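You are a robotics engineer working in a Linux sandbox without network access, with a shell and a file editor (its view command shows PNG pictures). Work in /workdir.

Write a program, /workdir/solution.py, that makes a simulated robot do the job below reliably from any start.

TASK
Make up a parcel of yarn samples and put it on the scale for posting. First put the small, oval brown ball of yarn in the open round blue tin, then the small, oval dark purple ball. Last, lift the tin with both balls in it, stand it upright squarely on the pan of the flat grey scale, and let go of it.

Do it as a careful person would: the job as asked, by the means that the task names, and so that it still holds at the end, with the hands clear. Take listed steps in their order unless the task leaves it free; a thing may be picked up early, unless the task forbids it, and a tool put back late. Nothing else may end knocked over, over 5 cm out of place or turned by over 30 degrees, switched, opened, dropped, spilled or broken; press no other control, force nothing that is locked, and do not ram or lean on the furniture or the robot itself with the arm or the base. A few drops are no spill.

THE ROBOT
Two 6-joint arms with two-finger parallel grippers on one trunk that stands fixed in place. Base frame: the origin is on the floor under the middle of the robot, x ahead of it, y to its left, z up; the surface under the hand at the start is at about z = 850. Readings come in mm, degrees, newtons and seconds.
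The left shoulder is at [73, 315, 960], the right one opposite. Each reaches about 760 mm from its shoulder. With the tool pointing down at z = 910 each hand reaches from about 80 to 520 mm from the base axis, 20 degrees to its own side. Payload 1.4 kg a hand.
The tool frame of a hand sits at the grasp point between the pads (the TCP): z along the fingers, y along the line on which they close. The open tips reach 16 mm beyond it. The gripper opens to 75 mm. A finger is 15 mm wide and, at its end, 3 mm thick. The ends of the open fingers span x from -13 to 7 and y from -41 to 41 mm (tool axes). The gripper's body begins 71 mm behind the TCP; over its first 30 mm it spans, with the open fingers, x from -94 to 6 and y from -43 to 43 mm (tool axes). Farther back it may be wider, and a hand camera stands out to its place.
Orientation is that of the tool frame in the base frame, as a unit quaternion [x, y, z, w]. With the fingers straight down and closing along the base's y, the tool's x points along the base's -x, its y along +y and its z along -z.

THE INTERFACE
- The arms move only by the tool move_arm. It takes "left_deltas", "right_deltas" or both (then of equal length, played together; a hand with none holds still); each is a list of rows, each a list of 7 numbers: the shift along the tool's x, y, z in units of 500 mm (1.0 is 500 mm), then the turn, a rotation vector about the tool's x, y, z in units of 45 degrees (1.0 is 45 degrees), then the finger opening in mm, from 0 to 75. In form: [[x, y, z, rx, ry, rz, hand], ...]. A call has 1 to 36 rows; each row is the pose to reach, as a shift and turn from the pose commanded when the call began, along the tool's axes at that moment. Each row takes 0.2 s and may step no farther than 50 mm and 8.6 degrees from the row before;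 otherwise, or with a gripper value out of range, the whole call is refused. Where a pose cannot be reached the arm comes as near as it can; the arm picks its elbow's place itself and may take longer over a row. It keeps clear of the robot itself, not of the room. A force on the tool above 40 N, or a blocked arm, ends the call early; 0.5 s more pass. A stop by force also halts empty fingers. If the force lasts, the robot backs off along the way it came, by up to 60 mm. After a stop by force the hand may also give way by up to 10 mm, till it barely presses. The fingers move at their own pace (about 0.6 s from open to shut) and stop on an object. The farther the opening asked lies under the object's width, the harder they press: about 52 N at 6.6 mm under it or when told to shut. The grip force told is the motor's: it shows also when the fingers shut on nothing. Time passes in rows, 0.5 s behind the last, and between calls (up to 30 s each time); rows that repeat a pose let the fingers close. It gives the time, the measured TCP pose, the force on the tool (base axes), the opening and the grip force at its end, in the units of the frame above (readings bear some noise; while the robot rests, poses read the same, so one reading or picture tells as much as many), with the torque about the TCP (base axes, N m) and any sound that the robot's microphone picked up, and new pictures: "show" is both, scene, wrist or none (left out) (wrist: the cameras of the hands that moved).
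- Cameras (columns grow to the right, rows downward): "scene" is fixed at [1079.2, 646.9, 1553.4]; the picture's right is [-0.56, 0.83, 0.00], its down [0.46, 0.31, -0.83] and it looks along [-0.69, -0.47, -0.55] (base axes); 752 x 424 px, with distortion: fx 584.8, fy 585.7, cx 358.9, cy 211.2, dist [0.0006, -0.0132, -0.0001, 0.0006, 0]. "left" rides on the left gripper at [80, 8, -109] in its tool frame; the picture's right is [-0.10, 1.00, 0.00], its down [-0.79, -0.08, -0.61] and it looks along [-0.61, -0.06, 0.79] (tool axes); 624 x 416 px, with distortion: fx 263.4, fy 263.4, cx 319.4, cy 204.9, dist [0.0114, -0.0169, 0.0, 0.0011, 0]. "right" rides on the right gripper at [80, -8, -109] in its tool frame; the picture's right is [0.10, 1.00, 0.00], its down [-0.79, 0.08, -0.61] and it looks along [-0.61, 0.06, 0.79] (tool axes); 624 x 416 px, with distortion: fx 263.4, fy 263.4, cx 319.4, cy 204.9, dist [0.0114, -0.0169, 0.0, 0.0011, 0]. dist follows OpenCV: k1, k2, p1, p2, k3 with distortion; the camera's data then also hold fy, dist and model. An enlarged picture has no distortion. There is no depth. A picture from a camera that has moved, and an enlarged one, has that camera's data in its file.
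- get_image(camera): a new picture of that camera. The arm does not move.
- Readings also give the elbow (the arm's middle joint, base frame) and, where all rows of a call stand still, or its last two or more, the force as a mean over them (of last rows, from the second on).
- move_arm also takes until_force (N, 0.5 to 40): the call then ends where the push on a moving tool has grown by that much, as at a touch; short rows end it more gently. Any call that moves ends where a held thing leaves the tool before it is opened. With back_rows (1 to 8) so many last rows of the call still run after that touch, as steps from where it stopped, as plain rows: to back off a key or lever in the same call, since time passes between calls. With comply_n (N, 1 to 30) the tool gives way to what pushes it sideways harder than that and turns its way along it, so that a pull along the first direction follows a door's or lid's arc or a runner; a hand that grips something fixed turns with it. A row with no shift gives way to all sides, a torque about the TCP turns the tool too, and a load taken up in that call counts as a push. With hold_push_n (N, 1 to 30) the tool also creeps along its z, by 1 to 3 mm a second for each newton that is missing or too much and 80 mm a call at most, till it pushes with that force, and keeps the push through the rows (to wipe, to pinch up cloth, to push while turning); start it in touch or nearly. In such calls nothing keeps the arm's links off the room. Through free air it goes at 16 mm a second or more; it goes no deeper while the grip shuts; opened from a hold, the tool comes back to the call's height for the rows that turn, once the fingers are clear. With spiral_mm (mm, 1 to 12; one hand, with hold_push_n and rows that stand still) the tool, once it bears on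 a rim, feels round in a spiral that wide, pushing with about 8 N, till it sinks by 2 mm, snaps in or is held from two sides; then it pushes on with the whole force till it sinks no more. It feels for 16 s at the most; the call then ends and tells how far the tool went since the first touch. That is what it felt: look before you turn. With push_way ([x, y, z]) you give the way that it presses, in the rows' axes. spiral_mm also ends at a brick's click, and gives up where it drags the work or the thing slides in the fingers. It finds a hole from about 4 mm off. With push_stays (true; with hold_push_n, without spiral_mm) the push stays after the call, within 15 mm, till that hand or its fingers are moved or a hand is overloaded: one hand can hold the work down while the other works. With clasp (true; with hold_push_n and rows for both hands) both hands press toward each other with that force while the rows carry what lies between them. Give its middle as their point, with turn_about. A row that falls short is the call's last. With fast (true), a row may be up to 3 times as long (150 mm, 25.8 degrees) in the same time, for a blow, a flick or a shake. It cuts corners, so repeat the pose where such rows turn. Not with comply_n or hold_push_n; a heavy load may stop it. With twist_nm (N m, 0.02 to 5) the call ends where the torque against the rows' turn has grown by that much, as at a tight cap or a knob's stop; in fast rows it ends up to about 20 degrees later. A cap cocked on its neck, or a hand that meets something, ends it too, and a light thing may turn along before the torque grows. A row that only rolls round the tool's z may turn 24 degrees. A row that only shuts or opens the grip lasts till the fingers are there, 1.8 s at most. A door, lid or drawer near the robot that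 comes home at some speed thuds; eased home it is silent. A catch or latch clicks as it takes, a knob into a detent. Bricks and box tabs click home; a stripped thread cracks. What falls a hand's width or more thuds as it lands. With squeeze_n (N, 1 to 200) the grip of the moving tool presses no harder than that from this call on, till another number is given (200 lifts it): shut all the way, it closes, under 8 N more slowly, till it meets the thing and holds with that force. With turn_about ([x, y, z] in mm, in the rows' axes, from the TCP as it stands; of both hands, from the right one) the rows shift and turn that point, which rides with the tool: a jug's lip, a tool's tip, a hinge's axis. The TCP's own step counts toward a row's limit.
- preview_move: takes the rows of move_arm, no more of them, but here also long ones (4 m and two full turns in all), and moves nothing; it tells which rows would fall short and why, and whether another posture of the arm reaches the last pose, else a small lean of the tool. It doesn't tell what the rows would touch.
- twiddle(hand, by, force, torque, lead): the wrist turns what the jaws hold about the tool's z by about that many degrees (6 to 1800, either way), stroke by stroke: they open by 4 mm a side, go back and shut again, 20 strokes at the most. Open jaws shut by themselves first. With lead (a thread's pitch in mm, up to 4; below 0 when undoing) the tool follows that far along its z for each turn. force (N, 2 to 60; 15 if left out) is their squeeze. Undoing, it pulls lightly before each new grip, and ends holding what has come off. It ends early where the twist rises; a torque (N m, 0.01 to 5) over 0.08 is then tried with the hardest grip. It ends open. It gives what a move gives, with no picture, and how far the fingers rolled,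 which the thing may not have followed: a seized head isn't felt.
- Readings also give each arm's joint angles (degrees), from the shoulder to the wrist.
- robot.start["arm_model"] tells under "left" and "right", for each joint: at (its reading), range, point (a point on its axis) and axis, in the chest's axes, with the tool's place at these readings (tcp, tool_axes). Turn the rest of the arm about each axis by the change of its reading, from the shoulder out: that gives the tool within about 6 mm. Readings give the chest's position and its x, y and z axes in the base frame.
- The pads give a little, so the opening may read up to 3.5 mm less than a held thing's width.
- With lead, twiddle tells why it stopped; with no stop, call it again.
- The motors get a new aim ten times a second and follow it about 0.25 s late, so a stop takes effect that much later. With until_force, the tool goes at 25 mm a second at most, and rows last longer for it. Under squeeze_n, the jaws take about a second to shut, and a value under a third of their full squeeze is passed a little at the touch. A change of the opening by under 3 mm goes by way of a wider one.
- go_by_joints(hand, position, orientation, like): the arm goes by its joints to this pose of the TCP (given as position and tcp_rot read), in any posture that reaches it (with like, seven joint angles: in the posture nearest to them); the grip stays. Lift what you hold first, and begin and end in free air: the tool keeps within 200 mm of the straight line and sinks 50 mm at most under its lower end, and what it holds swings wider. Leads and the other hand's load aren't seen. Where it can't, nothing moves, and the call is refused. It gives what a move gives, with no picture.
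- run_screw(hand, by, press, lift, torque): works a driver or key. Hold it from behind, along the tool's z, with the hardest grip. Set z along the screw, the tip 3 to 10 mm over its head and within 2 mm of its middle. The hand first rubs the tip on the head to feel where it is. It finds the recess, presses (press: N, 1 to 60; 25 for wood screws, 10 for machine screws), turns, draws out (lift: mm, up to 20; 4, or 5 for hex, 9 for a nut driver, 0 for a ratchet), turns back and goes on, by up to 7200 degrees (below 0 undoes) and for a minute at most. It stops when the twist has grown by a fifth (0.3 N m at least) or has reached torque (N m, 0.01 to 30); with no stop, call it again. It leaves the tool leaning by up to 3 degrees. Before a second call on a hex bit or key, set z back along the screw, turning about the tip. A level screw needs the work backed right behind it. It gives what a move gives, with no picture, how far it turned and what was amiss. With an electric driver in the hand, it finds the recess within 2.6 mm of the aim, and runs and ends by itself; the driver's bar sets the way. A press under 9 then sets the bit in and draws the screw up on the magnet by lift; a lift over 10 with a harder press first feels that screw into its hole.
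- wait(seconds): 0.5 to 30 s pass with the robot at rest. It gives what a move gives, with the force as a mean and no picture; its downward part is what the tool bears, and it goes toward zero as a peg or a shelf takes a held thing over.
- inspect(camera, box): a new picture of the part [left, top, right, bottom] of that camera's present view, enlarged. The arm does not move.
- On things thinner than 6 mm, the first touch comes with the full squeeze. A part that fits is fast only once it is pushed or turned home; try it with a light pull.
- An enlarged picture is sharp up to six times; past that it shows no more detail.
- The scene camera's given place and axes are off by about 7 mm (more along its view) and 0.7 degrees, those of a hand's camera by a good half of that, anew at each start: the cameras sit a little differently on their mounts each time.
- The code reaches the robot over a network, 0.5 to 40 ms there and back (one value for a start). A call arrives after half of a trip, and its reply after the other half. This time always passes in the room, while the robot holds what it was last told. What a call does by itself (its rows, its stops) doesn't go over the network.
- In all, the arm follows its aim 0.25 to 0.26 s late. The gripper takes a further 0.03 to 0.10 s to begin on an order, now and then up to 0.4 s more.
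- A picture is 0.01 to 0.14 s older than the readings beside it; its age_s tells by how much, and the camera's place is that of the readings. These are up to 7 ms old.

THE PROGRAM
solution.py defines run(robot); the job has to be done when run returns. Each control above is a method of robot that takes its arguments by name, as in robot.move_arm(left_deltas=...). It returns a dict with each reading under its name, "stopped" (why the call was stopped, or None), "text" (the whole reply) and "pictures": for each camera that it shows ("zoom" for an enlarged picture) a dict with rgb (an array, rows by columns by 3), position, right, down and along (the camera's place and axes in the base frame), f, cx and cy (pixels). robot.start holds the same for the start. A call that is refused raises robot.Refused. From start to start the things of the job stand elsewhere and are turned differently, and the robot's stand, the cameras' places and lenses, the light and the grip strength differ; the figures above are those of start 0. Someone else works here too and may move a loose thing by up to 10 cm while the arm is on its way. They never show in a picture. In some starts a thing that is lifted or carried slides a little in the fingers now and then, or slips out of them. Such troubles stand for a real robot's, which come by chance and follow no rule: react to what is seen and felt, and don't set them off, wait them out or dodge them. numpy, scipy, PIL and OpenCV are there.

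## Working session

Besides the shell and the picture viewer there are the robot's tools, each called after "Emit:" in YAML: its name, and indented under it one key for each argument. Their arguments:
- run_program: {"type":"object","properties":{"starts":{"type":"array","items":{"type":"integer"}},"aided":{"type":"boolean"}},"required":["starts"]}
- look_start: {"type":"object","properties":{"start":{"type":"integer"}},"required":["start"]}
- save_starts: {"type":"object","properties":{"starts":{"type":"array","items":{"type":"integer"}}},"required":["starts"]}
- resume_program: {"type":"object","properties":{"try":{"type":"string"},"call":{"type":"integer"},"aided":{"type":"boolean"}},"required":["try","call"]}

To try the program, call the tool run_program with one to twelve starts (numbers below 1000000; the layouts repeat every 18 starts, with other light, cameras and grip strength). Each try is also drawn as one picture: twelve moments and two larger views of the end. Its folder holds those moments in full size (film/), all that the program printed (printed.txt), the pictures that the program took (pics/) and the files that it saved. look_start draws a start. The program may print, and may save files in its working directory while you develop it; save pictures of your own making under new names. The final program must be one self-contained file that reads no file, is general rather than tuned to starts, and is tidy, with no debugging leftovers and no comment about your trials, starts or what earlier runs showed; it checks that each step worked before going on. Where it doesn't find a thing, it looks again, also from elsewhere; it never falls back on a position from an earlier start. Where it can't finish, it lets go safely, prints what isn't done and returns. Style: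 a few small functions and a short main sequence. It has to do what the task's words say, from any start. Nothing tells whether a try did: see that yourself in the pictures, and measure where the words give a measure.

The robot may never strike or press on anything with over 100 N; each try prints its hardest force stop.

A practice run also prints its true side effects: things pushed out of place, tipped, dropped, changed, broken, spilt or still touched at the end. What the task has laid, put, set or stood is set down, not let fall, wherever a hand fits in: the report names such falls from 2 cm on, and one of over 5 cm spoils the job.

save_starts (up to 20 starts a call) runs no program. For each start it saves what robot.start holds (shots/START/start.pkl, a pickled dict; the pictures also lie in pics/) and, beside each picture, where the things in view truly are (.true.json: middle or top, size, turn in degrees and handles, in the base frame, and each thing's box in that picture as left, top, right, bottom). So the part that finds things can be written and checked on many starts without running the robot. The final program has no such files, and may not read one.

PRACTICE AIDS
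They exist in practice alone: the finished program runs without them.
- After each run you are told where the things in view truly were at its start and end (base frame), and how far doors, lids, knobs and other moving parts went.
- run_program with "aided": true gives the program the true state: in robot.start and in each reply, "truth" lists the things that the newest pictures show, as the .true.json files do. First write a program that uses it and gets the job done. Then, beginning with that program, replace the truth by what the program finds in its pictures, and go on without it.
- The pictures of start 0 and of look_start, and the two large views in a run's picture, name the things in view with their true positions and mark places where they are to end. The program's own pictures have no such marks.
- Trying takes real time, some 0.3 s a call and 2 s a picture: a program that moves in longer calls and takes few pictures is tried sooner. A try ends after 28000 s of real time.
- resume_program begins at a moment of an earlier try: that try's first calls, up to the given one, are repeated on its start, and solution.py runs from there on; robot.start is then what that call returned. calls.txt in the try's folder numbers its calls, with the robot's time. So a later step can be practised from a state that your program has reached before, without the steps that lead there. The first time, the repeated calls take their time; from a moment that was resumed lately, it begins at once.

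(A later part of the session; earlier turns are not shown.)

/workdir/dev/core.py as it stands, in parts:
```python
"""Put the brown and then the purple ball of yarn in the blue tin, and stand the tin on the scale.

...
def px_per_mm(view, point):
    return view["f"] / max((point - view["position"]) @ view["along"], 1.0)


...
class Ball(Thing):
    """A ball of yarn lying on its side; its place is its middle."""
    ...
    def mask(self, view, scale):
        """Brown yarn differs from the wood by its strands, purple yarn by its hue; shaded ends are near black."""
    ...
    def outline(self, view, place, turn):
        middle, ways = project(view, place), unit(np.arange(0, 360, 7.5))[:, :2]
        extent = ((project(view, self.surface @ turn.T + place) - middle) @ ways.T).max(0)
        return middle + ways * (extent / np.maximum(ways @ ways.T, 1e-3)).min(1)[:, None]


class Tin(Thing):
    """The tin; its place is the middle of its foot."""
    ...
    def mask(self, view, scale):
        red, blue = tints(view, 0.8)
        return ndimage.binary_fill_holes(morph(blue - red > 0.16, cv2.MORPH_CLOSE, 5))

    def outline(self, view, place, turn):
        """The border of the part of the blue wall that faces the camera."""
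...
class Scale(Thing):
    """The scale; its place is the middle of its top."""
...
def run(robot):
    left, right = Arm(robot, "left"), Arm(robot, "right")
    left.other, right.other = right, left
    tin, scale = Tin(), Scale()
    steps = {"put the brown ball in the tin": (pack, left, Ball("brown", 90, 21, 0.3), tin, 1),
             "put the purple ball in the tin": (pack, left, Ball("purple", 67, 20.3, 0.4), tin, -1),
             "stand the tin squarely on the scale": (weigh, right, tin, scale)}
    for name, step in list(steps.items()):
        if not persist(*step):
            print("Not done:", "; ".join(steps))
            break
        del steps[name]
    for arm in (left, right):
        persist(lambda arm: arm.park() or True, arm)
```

```bash
cd /workdir && cat runs/006_start19/full.txt | cut -c1-150; cat > dev/show2.py <<'E'
import sys,pickle,re; sys.path.insert(0,'dev')
from core import *
# usage: show2.py out cols scale run:idx,idx,a-b ...
out,cols,sc=sys.argv[1],int(sys.argv[2]),float(sys.argv[3])
TH={'tin':Tin(),'scale':Scale(),'brown ball':BROWN,'purple ball':PURPLE} if 'BROWN' in dir() else {'tin':Tin(),'scale':Scale(),'brown ball':Ball('brown',90,21,.3),'purple ball':Ball('purple',67,20.3,.4)}
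ims=[]
for a in sys.argv[4:]:
    run,ids=a.split(':'); log=pickle.load(open('runs/'+run+'/log2.pkl','rb'))
    idx=[]
    for t in ids.split(','):
        if re.match(r'\d+-\d+$',t): idx+=range(int(t.split('-')[0]),int(t.split('-')[1])+1)
        elif t.isdigit(): idx.append(int(t))
        else: idx+=[i for i,e in enumerate(log) if re.search(t,e['cam']+' '+e['tag'])]
    for i in idx:
        e=log[i]; v=e['view']; im=cv2.convertScaleAbs(v['rgb'][:,:,::-1].copy(),alpha=1.3); txt=f"{run[4:]} {i} {e['tag']}"
        for f in e.get('fits',[]):
            th=TH[f['name']]; m=th.mask(v,px_per_mm(v,f['near']))
            cv2.drawContours(im,cv2.findContours(m.astype(np.uint8),1,1)[0],-1,(0,255,0),1)
            for u in th.outline(v,f['pose'][:3],Rotation.from_euler('XYZ',f['pose'][3:],degrees=True).as_matrix()): cv2.circle(im,tuple(np.clip(u,-99,999).round().astype(int)),2,(0,0,255),-1)
            txt+=f" {f['share']:.2f}"
        im=cv2.resize(cv2.getRectSubPix(im,(624,416),(im.shape[1]/2,im.shape[0]/2)),None,fx=sc,fy=sc,interpolation=cv2.INTER_AREA)
        cv2.putText(im,txt,(3,13),0,0.42,(0,255,255),1); ims.append(im)
while len(ims)%cols: ims.append(np.zeros_like(ims[0]))
cv2.imwrite(out,np.vstack([np.hstack(ims[i:i+cols]) for i in range(0,len(ims),cols)]))
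E
grep -h "see#.* tin .* 25 " runs/006_start{21,27,32}/full.txt | awk 'NR<6 || NR%9==0' | cut -c1-150
```

```text
0-2 l [399,300,980] hd 0 tilt 0 err [-1,0,-2] F [-2,1,-2] w 75.1
2-3 l [367,299,1010] hd 0 tilt 0 err [5,2,1] F [4,0,0] w 75.1
3-7 l [203,505,1010] hd 55 tilt 20 err [-5,0,2] F [3,1,2] w 75.1
7-9 r [398,-300,980] hd 0 tilt 1 err [0,-2,-4] F [5,0,1] w 75.2
9-11 r [358,-302,1010] hd 0 tilt 1 err [4,1,2] F [5,0,2] w 75.2
11-15 r [203,-505,1010] hd -55 tilt 20 err [-3,1,2] F [0,0,1] w 75.2
   see#0 scene tin near [600,90,850] 100 -> [480,-38,845] [-7.2,10.4,-0.0] 0.33 no 
   see#1 scene tin near [600,270,850] 100 -> [677,160,850] [-0.7,0.4,0.0] 0.14 no 
   see#2 scene tin near [420,90,850] 100 -> [500,-20,847] [1.6,2.2,0.0] 0.3 no 
   see#3 scene tin near [420,270,850] 100 -> [320,170,850] [0.0,0.0,0.0] 0.0 no 
   see#4 scene tin near [780,90,850] 100 -> [672,53,851] [-0.9,2.6,0.0] 0.3 no 
   see#5 scene tin near [600,-90,850] 100 -> [500,-39,842] [-4.1,2.5,0.0] 0.32 no 
   see#6 scene tin near [780,270,850] 100 -> [685,161,850] [-1.9,0.0,-0.0] 0.14 no 
   see#7 scene tin near [420,-90,850] 100 -> [470,-45,848] [0.8,-0.4,0.0] 0.89 OK ERR[2,3,-2]
15-24 l [382,29,1010] hd -40 tilt 25 err [1,2,2] F [-3,4,-2] w 75.1
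   see#8 left tin near [470,-45,850] 90 -> [454,-62,862] [-3.7,-3.6,-0.0] 0.93 OK ERR[-14,-14,12]
24-31 l [203,505,1010] hd 55 tilt 20 err [2,-3,-1] F [-1,-2,-2] w 75.1
   see#9 scene brown ball near [600,90,869] 100 -> [487,105,871] [0.0,0.0,0.8] 0.96 OK ERR[2,5,2]
31-37 l [382,152,1010] hd -25 tilt 25 err [-1,3,1] F [-3,2,-2] w 75.1
   see#10 left brown ball near [487,105,869] 90 -> [495,75,872] [-0.0,-0.0,3.2] 0.67 OK ERR[10,-25,3]
37-39 l [393,128,1010] hd -27 tilt 25 err [0,2,0] F [-4,2,-2] w 75.1
   see#11 left brown ball near [495,75,872] 90 -> [488,80,880] [0.0,-0.0,0.2] 0.73 OK ERR[3,-20,11]
39-42 l [488,80,1010] hd 0 tilt 27 err [0,-6,2] F [-6,4,-3] w 61.8
42-45 l [488,80,960] hd 0 tilt 27 err [0,0,0] F [8,-4,2] w 61.8
   see#12 left brown ball near [488,80,880] 25 -> [490,88,878] [-0.0,-0.0,0.1] 0.72 OK ERR[5,-12,9]
45-48 l [490,88,889] hd 0 tilt 27 err [-1,0,1] F [-4,1,-1] w 61.8
      TRUTH walnut yarn ball [485,100,869] -> [484,94,869] -88.0 90
   grip 0 23.1 [490,88,891]
      TRUTH walnut yarn ball [484,94,869] -> [483,95,944] -89.0 91
      TRUTH walnut yarn ball [483,95,944] -> [485,95,955] -89.0 91
50-53 l [490,88,980] hd 0 tilt 27 err [0,0,-2] F [-4,2,-4] w 23.1
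      TRUTH walnut yarn ball [485,95,955] -> [485,95,1003] -88.0 89
      TRUTH walnut yarn ball [485,95,1003] -> [485,94,984] -89.0 91
53-55 l [490,88,1010] hd 0 tilt 27 err [1,0,-4] F [-1,0,0] w 23.1
      TRUTH walnut yarn ball [485,94,984] -> [371,34,983] -131.0 92
55-58 l [370,16,1010] hd -43 tilt 25 err [2,0,-5] F [5,-3,2] w 23.4
   see#14 left tin near [454,-62,862] 90 -> [454,-62,864] [-4.1,-3.7,0.0] 0.73 OK ERR[-14,-14,14]
      TRUTH walnut yarn ball [371,34,983] -> [465,-16,991] -131.0 86
58-61 l [465,-36,1010] hd -43 tilt 33 err [-3,0,7] F [-6,8,-6] w 23.4
      TRUTH walnut yarn ball [465,-16,991] -> [469,-19,979] -131.0 87
61-62 l [469,-39,1004] hd -43 tilt 33 err [-2,0,1] F [-5,6,-4] w 23.4
   see#15 left tin near [454,-62,864] 25 -> [457,-60,863] [-2.5,-3.0,-0.0] 0.73 OK ERR[-11,-12,13]
      TRUTH walnut yarn ball [469,-19,979] -> [482,-25,875] -131.0 87
62-66 l [480,-43,900] hd -43 tilt 33 err [0,-1,0] F [2,-2,2] w 23.4
      TRUTH walnut yarn ball [482,-25,875] -> [478,-30,874] -131.0 90
   grip 50 50.2 [481,-45,900]
      TRUTH walnut yarn ball [478,-30,874] -> [482,-24,873] -131.0 90
67-68 l [481,-45,980] hd -43 tilt 33 err [2,0,-1] F [-6,5,-4] w 50.2
68-70 l [471,-35,1010] hd -43 tilt 33 err [1,-1,-9] F [-2,1,-2] w 50.2
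70-72 l [372,17,1010] hd -42 tilt 25 err [0,1,3] F [4,-4,2] w 50.2
   see#16 left tin near [457,-60,863] 90 -> [456,-60,864] [-4.1,-3.5,0.0] 0.92 OK ERR[-12,-12,14]
72-74 l [456,-60,1004] hd -42 tilt 35 err [-1,1,10] F [-6,5,-4] w 50.2
   inside#17 brown True
74-77 l [371,17,1010] hd -42 tilt 25 err [0,-3,-8] F [4,-3,2] w 50.2
   see#18 left tin near [456,-60,864] 90 -> [456,-61,863] [-3.9,-3.7,0.0] 0.85 OK ERR[-12,-13,13]
77-84 l [203,505,1010] hd 55 tilt 20 err [-2,-1,5] F [-1,-3,-2] w 50.2
   see#19 scene purple ball near [600,90,869] 100 -> [602,105,866] [0.0,-0.0,1.5] 1.0 OK ERR[-1,5,-3]
84-91 l [494,144,1010] hd -20 tilt 25 err [1,6,3] F [-9,4,-5] w 50.2
   see#20 left purple ball near [602,105,869] 90 -> [616,80,882] [-0.0,-0.0,-2.1] 0.96 OK ERR[13,-20,13]
91-92 l [509,122,1010] hd -22 tilt 25 err [4,-1,-1] F [3,-1,2] w 50.2
   see#21 left purple ball near [616,80,882] 90 -> [609,83,889] [-0.0,-0.0,-4.7] 1.0 OK ERR[6,-17,20]
92-95 l [562,102,1010] hd -5 tilt 35 err [-5,0,2] F [-3,2,-2] w 75.0
95-96 l [586,92,969] hd -5 tilt 35 err [0,-1,0] F [-7,4,-3] w 75.0
   see#22 left purple ball near [609,83,889] 25 -> [604,87,888] [-0.0,-0.0,-3.1] 1.0 OK ERR[1,-13,19]
96-99 l [604,87,896] hd -5 tilt 35 err [-1,-1,2] F [-4,2,1] w 75.0
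      TRUTH damson yarn ball [603,100,869] -> [604,93,870] -95.0 89
   grip 0 21.8 [604,86,898]
      TRUTH damson yarn ball [604,93,870] -> [582,103,933] -90.0 91
      TRUTH damson yarn ball [582,103,933] -> [581,103,953] -96.0 89
100-103 l [580,95,980] hd -5 tilt 35 err [1,-1,3] F [8,-3,3] w 21.8
      TRUTH damson yarn ball [581,103,953] -> [561,112,980] -94.0 89
103-104 l [562,102,1010] hd -4 tilt 35 err [-3,2,-1] F [7,-3,3] w 21.8
      TRUTH damson yarn ball [561,112,980] -> [380,29,986] -101.0 99
104-108 l [371,17,1010] hd -42 tilt 25 err [5,-2,2] F [4,-3,2] w 21.8
   see#24 left tin near [456,-61,863] 90 -> [454,-61,865] [-4.2,-3.8,-0.0] 0.86 OK ERR[-14,-13,15]
      TRUTH damson yarn ball [380,29,986] -> [404,-44,987] -54.0 100
108-110 l [410,-57,1010] hd -43 tilt 28 err [-6,3,4] F [-8,5,-6] w 21.8
      TRUTH damson yarn ball [404,-44,987] -> [413,-52,975] -49.0 100
110-111 l [414,-61,1005] hd -43 tilt 28 err [1,-2,-2] F [7,-7,3] w 21.8
   see#25 left tin near [454,-61,865] 25 -> [462,-59,865] [-4.3,-3.5,-0.0] 0.9 OK ERR[-6,-11,15]
      TRUTH damson yarn ball [413,-52,975] -> [443,-70,878] -48.0 101
      TRUTH damson yarn ball [443,-70,878] -> [447,-73,876] -49.0 100
111-116 l [447,-83,900] hd -43 tilt 28 err [1,-1,3] F [-7,5,-1] w 21.8
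      TRUTH damson yarn ball [447,-73,876] -> [447,-67,873] 48.0 90
   grip 50 49.4 [448,-85,902]
118-119 l [430,-67,980] hd -42 tilt 29 err [1,0,-8] F [-3,1,-2] w 49.4
119-121 l [414,-49,1010] hd -42 tilt 28 err [1,-3,-7] F [4,-4,1] w 49.4
121-122 l [376,17,1010] hd -42 tilt 25 err [-1,0,2] F [4,-4,3] w 49.4
   see#26 left tin near [462,-59,865] 90 -> [455,-62,864] [-3.9,-3.9,0.0] 0.9 OK ERR[-13,-14,14]
122-125 l [455,-62,1004] hd -42 tilt 35 err [0,5,11] F [-6,6,-4] w 49.4
   inside#27 purple True
125-132 l [203,505,1010] hd 55 tilt 20 err [3,-2,0] F [-1,-2,-2] w 49.4
   see#28 scene scale near [600,-270,868] 100 -> [549,-343,868] [-0.2,0.2,0.7] 1.0 OK ERR[9,7,0]
132-137 r [434,-333,1010] hd -5 tilt 25 err [-2,-3,0] F [-4,0,-3] w 75.2
   see#29 right scale near [549,-343,868] 90 -> [539,-350,876] [-0.0,-2.7,1.6] 1.0 OK ERR[-1,0,8]
137-141 r [356,-121,1010] hd 31 tilt 25 err [0,-1,2] F [-3,-2,-2] w 75.2
   see#30 right tin near [455,-62,864] 90 -> [469,-39,858] [0.8,-1.7,-0.0] 0.83 OK ERR[1,9,8]
141-142 r [372,-101,1010] hd 33 tilt 25 err [0,1,0] F [-3,-3,-3] w 75.2
   see#31 right tin near [469,-39,858] 90 -> [469,-39,857] [0.8,-1.9,-0.0] 0.89 OK ERR[1,9,7]
142-145 r [390,-21,1010] hd 78 tilt 25 err [0,-1,1] F [-4,-3,-3] w 50.1
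145-146 r [390,-21,987] hd 78 tilt 25 err [0,1,-5] F [3,2,1] w 50.1
   see#32 right tin near [469,-39,857] 25 -> [470,-38,856] [-0.5,-1.9,-0.0] 0.63 OK ERR[2,10,6]
146-149 r [391,-20,924] hd 78 tilt 25 err [0,1,1] F [3,2,1] w 50.1
      TRUTH walnut yarn ball [482,-24,873] -> [481,-19,873] -127.0 90
      TRUTH sample tin [468,-48,895] -> [469,-43,895] 163.0 0
      TRUTH damson yarn ball [446,-67,873] -> [450,-62,874] 52.0 90
   grip 0 4.9 [390,-19,924]
      TRUTH walnut yarn ball [481,-19,873] -> [467,-27,913] -129.0 91
      TRUTH sample tin [469,-43,895] -> [457,-51,936] 163.0 4
      TRUTH damson yarn ball [450,-62,874] -> [437,-71,917] 49.0 91
      TRUTH walnut yarn ball [467,-27,913] -> [477,-21,925] -128.0 91
      TRUTH sample tin [457,-51,936] -> [466,-45,947] 163.0 2
      TRUTH damson yarn ball [437,-71,917] -> [446,-65,926] 50.0 91
150-154 r [391,-20,981] hd 78 tilt 25 err [-2,-1,-3] F [-3,-3,-7] w 4.9
      TRUTH walnut yarn ball [477,-21,925] -> [578,-323,929] -169.0 93
      TRUTH sample tin [466,-45,947] -> [553,-336,950] 124.0 3
      TRUTH damson yarn ball [446,-65,926] -> [527,-338,928] 5.0 93
      TRUTH walnut yarn ball [578,-323,929] -> [577,-333,929] -167.0 91
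      TRUTH sample tin [553,-336,950] -> [553,-344,951] 124.0 1
      TRUTH damson yarn ball [527,-338,928] -> [526,-347,930] 10.0 91
154-161 r [505,-287,981] hd 39 tilt 25 err [-1,2,0] F [3,0,-2] w 4.9
      TRUTH walnut yarn ball [577,-333,929] -> [585,-337,892] -166.0 90
      TRUTH sample tin [553,-344,951] -> [560,-349,914] 124.0 0
      TRUTH damson yarn ball [526,-347,930] -> [534,-352,892] 13.0 90
161-166 r [505,-287,936] hd 39 tilt 25 err [4,0,5] F [2,1,1] w 4.9
      TRUTH walnut yarn ball [585,-337,894] -> [584,-337,891] -166.0 90
   grip 50 50.2 [513,-289,941]
167-168 r [513,-289,980] hd 40 tilt 27 err [-2,0,-4] F [-4,0,-2] w 50.2
168-170 r [511,-289,1010] hd 40 tilt 26 err [0,-1,5] F [-6,1,-4] w 50.2
170-173 r [442,-338,1010] hd -6 tilt 25 err [4,1,-5] F [6,-1,2] w 50.2
   see#34 right tin near [557,-350,876] 90 -> [565,-350,875] [-1.0,-1.3,0.0] 0.89 OK ERR[5,-2,7]
173-177 r [203,-505,1010] hd -55 tilt 20 err [-4,1,0] F [-1,2,-1] w 50.2
   see#11 left tin near [513,60,843] 25 -> [515,58,843] [-2.0,-0.6,-0.0] 0.48 no 
   see#13 left tin near [516,61,842] 25 -> [512,54,845] [-3.0,-0.2,0.0] 0.49 no 
   see#15 left tin near [513,63,844] 25 -> [508,64,851] [-3.5,-3.4,0.0] 0.53 OK ERR[-1,6,1]
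   see#26 left tin near [514,60,843] 25 -> [506,65,853] [-2.4,-10.7,-0.0] 0.65 OK ERR[-3,7,3]
   see#36 right tin near [509,44,846] 25 -> [511,40,843] [0.1,1.0,0.0] 0.4 no 
   see#45 right tin near [506,46,845] 25 -> [510,40,839] [-1.2,2.1,-0.0] 0.42 no 
   see#65 right tin near [507,46,845] 25 -> [511,41,842] [-0.1,1.1,-0.0] 0.4 no 
   see#87 right tin near [554,-36,842] 25 -> [556,-42,838] [-0.5,1.6,0.0] 0.44 no 
   see#37 right tin near [534,-296,860] 25 -> [521,-300,858] [-3.7,3.1,0.0] 0.46 no 
   see#57 right tin near [534,-295,859] 25 -> [518,-301,855] [5.3,-2.3,0.0] 0.42 no 
   see#77 right tin near [535,-295,859] 25 -> [525,-296,859] [-2.7,1.5,0.0] 0.42 no 
   see#25 left tin near [416,96,845] 25 -> [391,71,845] [0.0,0.0,0.0] 0.0 no 
   see#55 left tin near [421,96,843] 25 -> [396,71,843] [0.0,0.0,0.0] 0.0 no 
   see#85 left tin near [420,96,844] 25 -> [395,71,844] [0.0,0.0,0.0] 0.0 no 
```

```bash
cd /workdir && python dev/show2.py dev/a.png 4 0.5 006_start21:10,11,13,15,26,35,36,87 006_start27:28,29,30,31,32,33,34,37 006_start32:24,25 006_start19:15,25,29,32,34,17,27,13,23,33; grep -n -A42 "see#29" runs/006_start27/full.txt | grep -v yarn | cut -c1-150
```

```text
94:   see#29 right tin near [495,-61,854] 90 -> [500,-69,847] [0.1,0.2,0.0] 0.87 OK ERR[1,-5,-3]
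95-143-144 r [398,-122,1010] hd 28 tilt 25 err [-1,3,0] F [-4,-2,-2] w 74.8
96-   see#30 right tin near [500,-69,847] 90 -> [503,-70,846] [0.2,0.6,0.0] 0.88 OK ERR[4,-6,-4]
97-144-147 r [425,-46,1010] hd 72 tilt 25 err [2,-4,1] F [-4,-2,-2] w 50.1
98-147-149 r [425,-46,976] hd 72 tilt 25 err [0,1,-1] F [4,2,1] w 50.1
99-   see#31 right tin near [503,-70,846] 25 -> [501,-65,844] [-2.4,1.3,0.0] 0.56 OK ERR[2,-1,-6]
100-149-153 r [424,-41,912] hd 72 tilt 25 err [-1,0,-2] F [-1,0,1] w 50.1
102-      TRUTH sample tin [499,-64,895] -> [498,-61,898] -79.0 2
104-   grip 0 3.9 [422,-40,910]
106-      TRUTH sample tin [498,-61,898] -> [487,-68,931] -79.0 4
109-      TRUTH sample tin [487,-68,931] -> [496,-63,942] -79.0 2
112-      TRUTH sample tin [496,-63,942] -> [499,-61,961] -79.0 3
114-155-160 r [424,-41,969] hd 72 tilt 25 err [-1,0,4] F [1,0,-4] w 3.9
116-      TRUTH sample tin [499,-61,961] -> [514,-283,919] -109.0 3
119-      TRUTH sample tin [514,-283,919] -> [511,-290,918] -109.0 4
121-160-165 r [450,-245,969] hd 45 tilt 25 err [0,1,-1] F [4,1,-4] w 2.8
123-      TRUTH sample tin [511,-290,918] -> [528,-289,916] -109.0 2
125-165-171 r [450,-245,924] hd 45 tilt 25 err [14,2,27] F [-7,1,26] w 2.9
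127-      TRUTH sample tin [529,-289,915] -> [526,-291,913] -109.0 0
129-      TEXT [] stopped in row 1 (right hand): the force on the tool passed its limit at 40 N (the readings are from after the stop); the commanded 
130-   grip 50 42.5 [453,-250,900]
131-!! the right arm stopped: stopped in row 1 (right hand): the force on the tool passed its limit at 40 N (the readings are from after the stop); th
132-172-174 r [453,-250,980] hd 45 tilt 23 err [-2,-1,-9] F [0,1,-2] w 50.3
133-174-175 r [451,-250,1010] hd 45 tilt 22 err [0,0,6] F [-3,0,-3] w 50.3
134-175-178 r [392,-302,1010] hd 0 tilt 25 err [2,2,0] F [4,0,1] w 50.3
135-   see#33 right tin near [507,-303,864] 90 -> [534,-296,861] [-0.5,2.4,0.0] 0.87 OK ERR[8,-5,-7]
136-178-179 r [419,-297,1010] hd 0 tilt 25 err [-4,-2,2] F [-4,0,-2] w 50.3
```

View /workdir/dev/a.png

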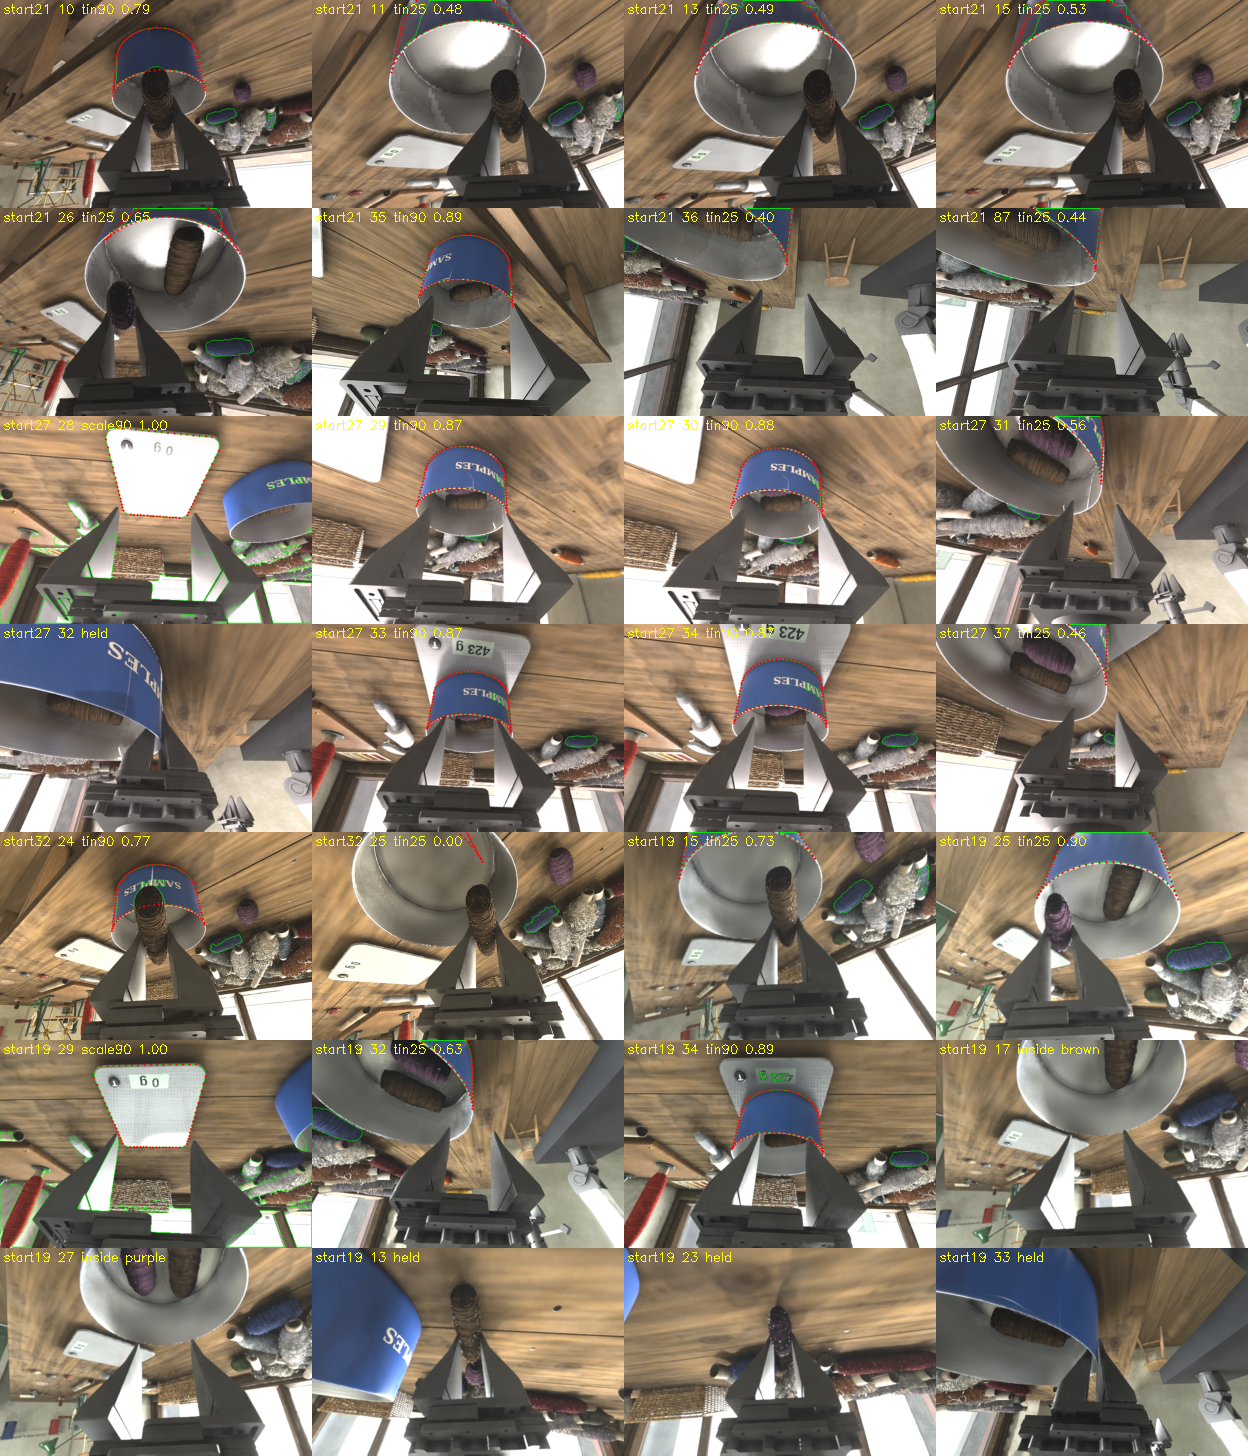

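```bash
cd /workdir && grep -n -B22 -A8 "TEXT" runs/006_start21/full.txt | grep -v "yarn" | cut -c1-170; grep -n "TRUTH sample" runs/006_start21/full.txt | head -20; grep -c . runs/006_start21/calls.txt
```

```text
211-   see#66 right tin near [507,46,845] 90 -> [508,46,845] [-1.3,3.3,-0.0] 0.92 OK ERR[-1,-12,-5]
212-282-285 r [427,56,1010] hd 83 tilt 45 err [0,0,1] F [-5,-3,-1] w 50.1
213-285-287 r [427,56,975] hd 83 tilt 45 err [-2,0,-5] F [4,3,2] w 50.1
214-   see#67 right tin near [508,46,845] 25 -> [516,45,841] [-0.6,2.2,-0.0] 0.52 OK ERR[7,-13,-9]
215-287-290 r [435,56,909] hd 83 tilt 45 err [1,0,-1] F [0,0,2] w 50.1
217-      TRUTH sample tin [509,58,895] -> [508,49,899] -7.0 3
219-   grip 0 6.6 [435,56,907]
221-      TRUTH sample tin [508,49,899] -> [494,34,913] -7.0 5
224-      TRUTH sample tin [494,34,913] -> [504,42,950] -8.0 4
227-      TRUTH sample tin [504,42,950] -> [507,45,954] -7.0 4
229-292-297 r [435,56,966] hd 83 tilt 45 err [-2,-1,-3] F [0,0,-6] w 6.5
231-      TRUTH sample tin [507,45,954] -> [556,-28,895] 3.0 0
233:      TEXT [] stopped in row 18 (right hand): the held thing left the tool; the commanded pose is now the measured one
234-297-301 r [589,-197,966] hd 50 tilt 45 err [-54,131,32] F [1,0,0] w 0.0
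235-!! the right arm stopped: stopped in row 18 (right hand): the held thing left the tool; the commanded pose is now the measured one
236-   grip 50 49.9 [535,-65,998]
237-302-305 r [424,-24,1010] hd 37 tilt 25 err [0,-1,0] F [-4,-4,-2] w 49.9
238-   see#69 right tin near [516,45,841] 90 -> [557,-40,842] [-1.5,3.4,0.0] 0.9 OK ERR[1,-12,-8]
239-305-306 r [455,-93,1010] hd 28 tilt 25 err [0,4,-5] F [3,2,1] w 49.9
240-   see#70 right tin near [557,-40,842] 90 -> [556,-38,842] [-1.2,3.9,-0.0] 0.92 OK ERR[0,-10,-8]
241-306-308 r [455,-92,1010] hd 28 tilt 25 err [1,0,-1] F [3,3,1] w 49.9
217:      TRUTH sample tin [509,58,895] -> [508,49,899] -7.0 3
221:      TRUTH sample tin [508,49,899] -> [494,34,913] -7.0 5
224:      TRUTH sample tin [494,34,913] -> [504,42,950] -8.0 4
227:      TRUTH sample tin [504,42,950] -> [507,45,954] -7.0 4
231:      TRUTH sample tin [507,45,954] -> [556,-28,895] 3.0 0
292
```

View /workdir/runs/006_start19/film.png

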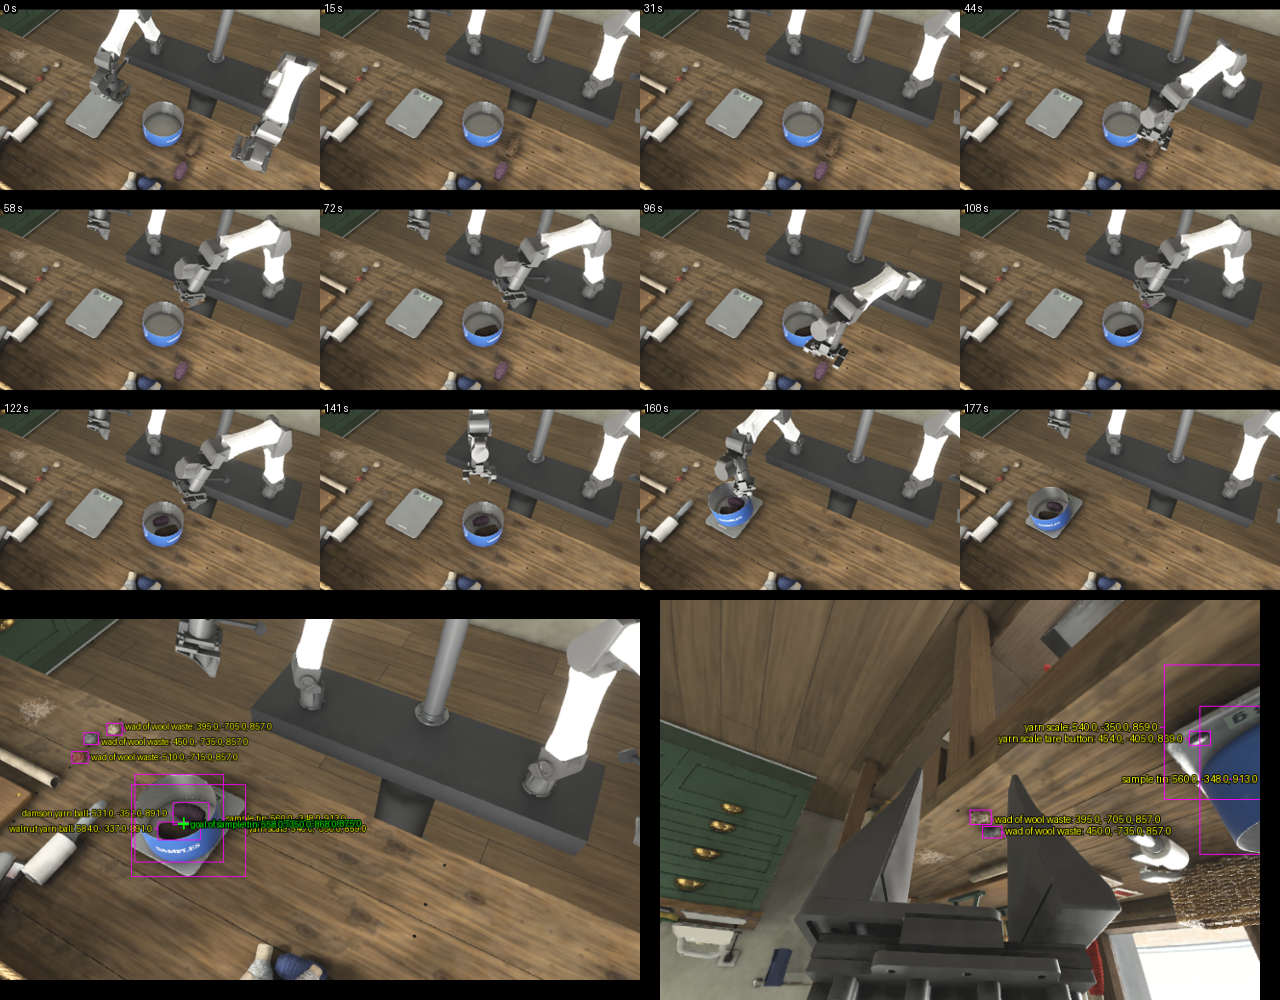

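```bash
cd /workdir && python dev/show2.py dev/a.png 5 0.42 006_start19:ball 006_start21:ball 006_start27:ball 006_start32:0-14; grep -h "see#.*ball" runs/006_start{21,27}/full.txt | cut -c1-150
```

```text
   see#4 scene brown ball near [420,270,869] 100 -> [517,168,869] [-0.0,-0.0,-63.8] 0.19 no 
   see#5 scene brown ball near [600,270,869] 100 -> [585,189,871] [-0.0,0.0,-0.9] 0.9 OK ERR[0,-11,2]
   see#6 left brown ball near [585,189,869] 90 -> [577,204,867] [-0.0,-0.0,-0.7] 0.73 OK ERR[-8,4,-2]
   see#7 left brown ball near [577,204,867] 90 -> [579,207,867] [0.0,0.0,1.3] 0.67 OK ERR[-6,7,-2]
   see#8 left brown ball near [579,207,867] 25 -> [580,205,868] [0.0,-0.0,0.4] 0.96 OK ERR[-5,5,-1]
   see#19 scene purple ball near [420,270,869] 100 -> [320,170,869] [0.0,0.0,-90.0] 0.0 no 
   see#20 scene purple ball near [600,270,869] 100 -> [701,188,871] [-0.0,-0.0,-0.0] 1.0 OK ERR[-2,-12,2]
   see#21 left purple ball near [701,188,869] 90 -> [707,201,858] [0.0,0.0,-0.1] 1.0 OK ERR[4,1,-11]
   see#22 left purple ball near [707,201,858] 90 -> [711,202,856] [-0.0,0.0,0.6] 1.0 OK ERR[8,2,-13]
   see#23 left purple ball near [711,202,856] 25 -> [707,201,866] [-0.0,-0.0,-0.7] 1.0 OK ERR[4,1,-3]
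   see#6 scene brown ball near [420,90,869] 100 -> [448,157,869] [0.0,0.0,0.4] 0.79 OK ERR[13,7,0]
   see#7 left brown ball near [448,157,869] 90 -> [429,146,878] [0.0,-0.0,3.2] 0.94 OK ERR[-6,-4,9]
   see#8 left brown ball near [429,146,878] 90 -> [423,149,882] [0.0,-0.0,4.1] 0.96 OK ERR[-12,-1,13]
   see#9 left brown ball near [423,149,882] 25 -> [430,143,874] [-0.0,0.0,1.8] 0.98 OK ERR[-5,-7,5]
   see#16 scene purple ball near [420,90,869] 100 -> [516,161,869] [0.0,-0.0,-93.2] 0.17 no 
   see#17 scene purple ball near [420,270,869] 100 -> [517,167,869] [0.0,-0.0,-93.6] 0.17 no 
   see#18 scene purple ball near [600,90,869] 100 -> [571,160,866] [0.0,0.0,-0.9] 1.0 OK ERR[18,10,-3]
   see#19 left purple ball near [571,160,869] 90 -> [560,141,869] [-0.0,0.0,1.9] 1.0 OK ERR[7,-9,0]
   see#20 left purple ball near [560,141,869] 90 -> [559,142,867] [0.0,0.0,2.8] 1.0 OK ERR[6,-8,-2]
   see#21 left purple ball near [559,142,867] 25 -> [552,144,869] [-0.0,0.0,2.6] 1.0 OK ERR[-1,-6,0]
```

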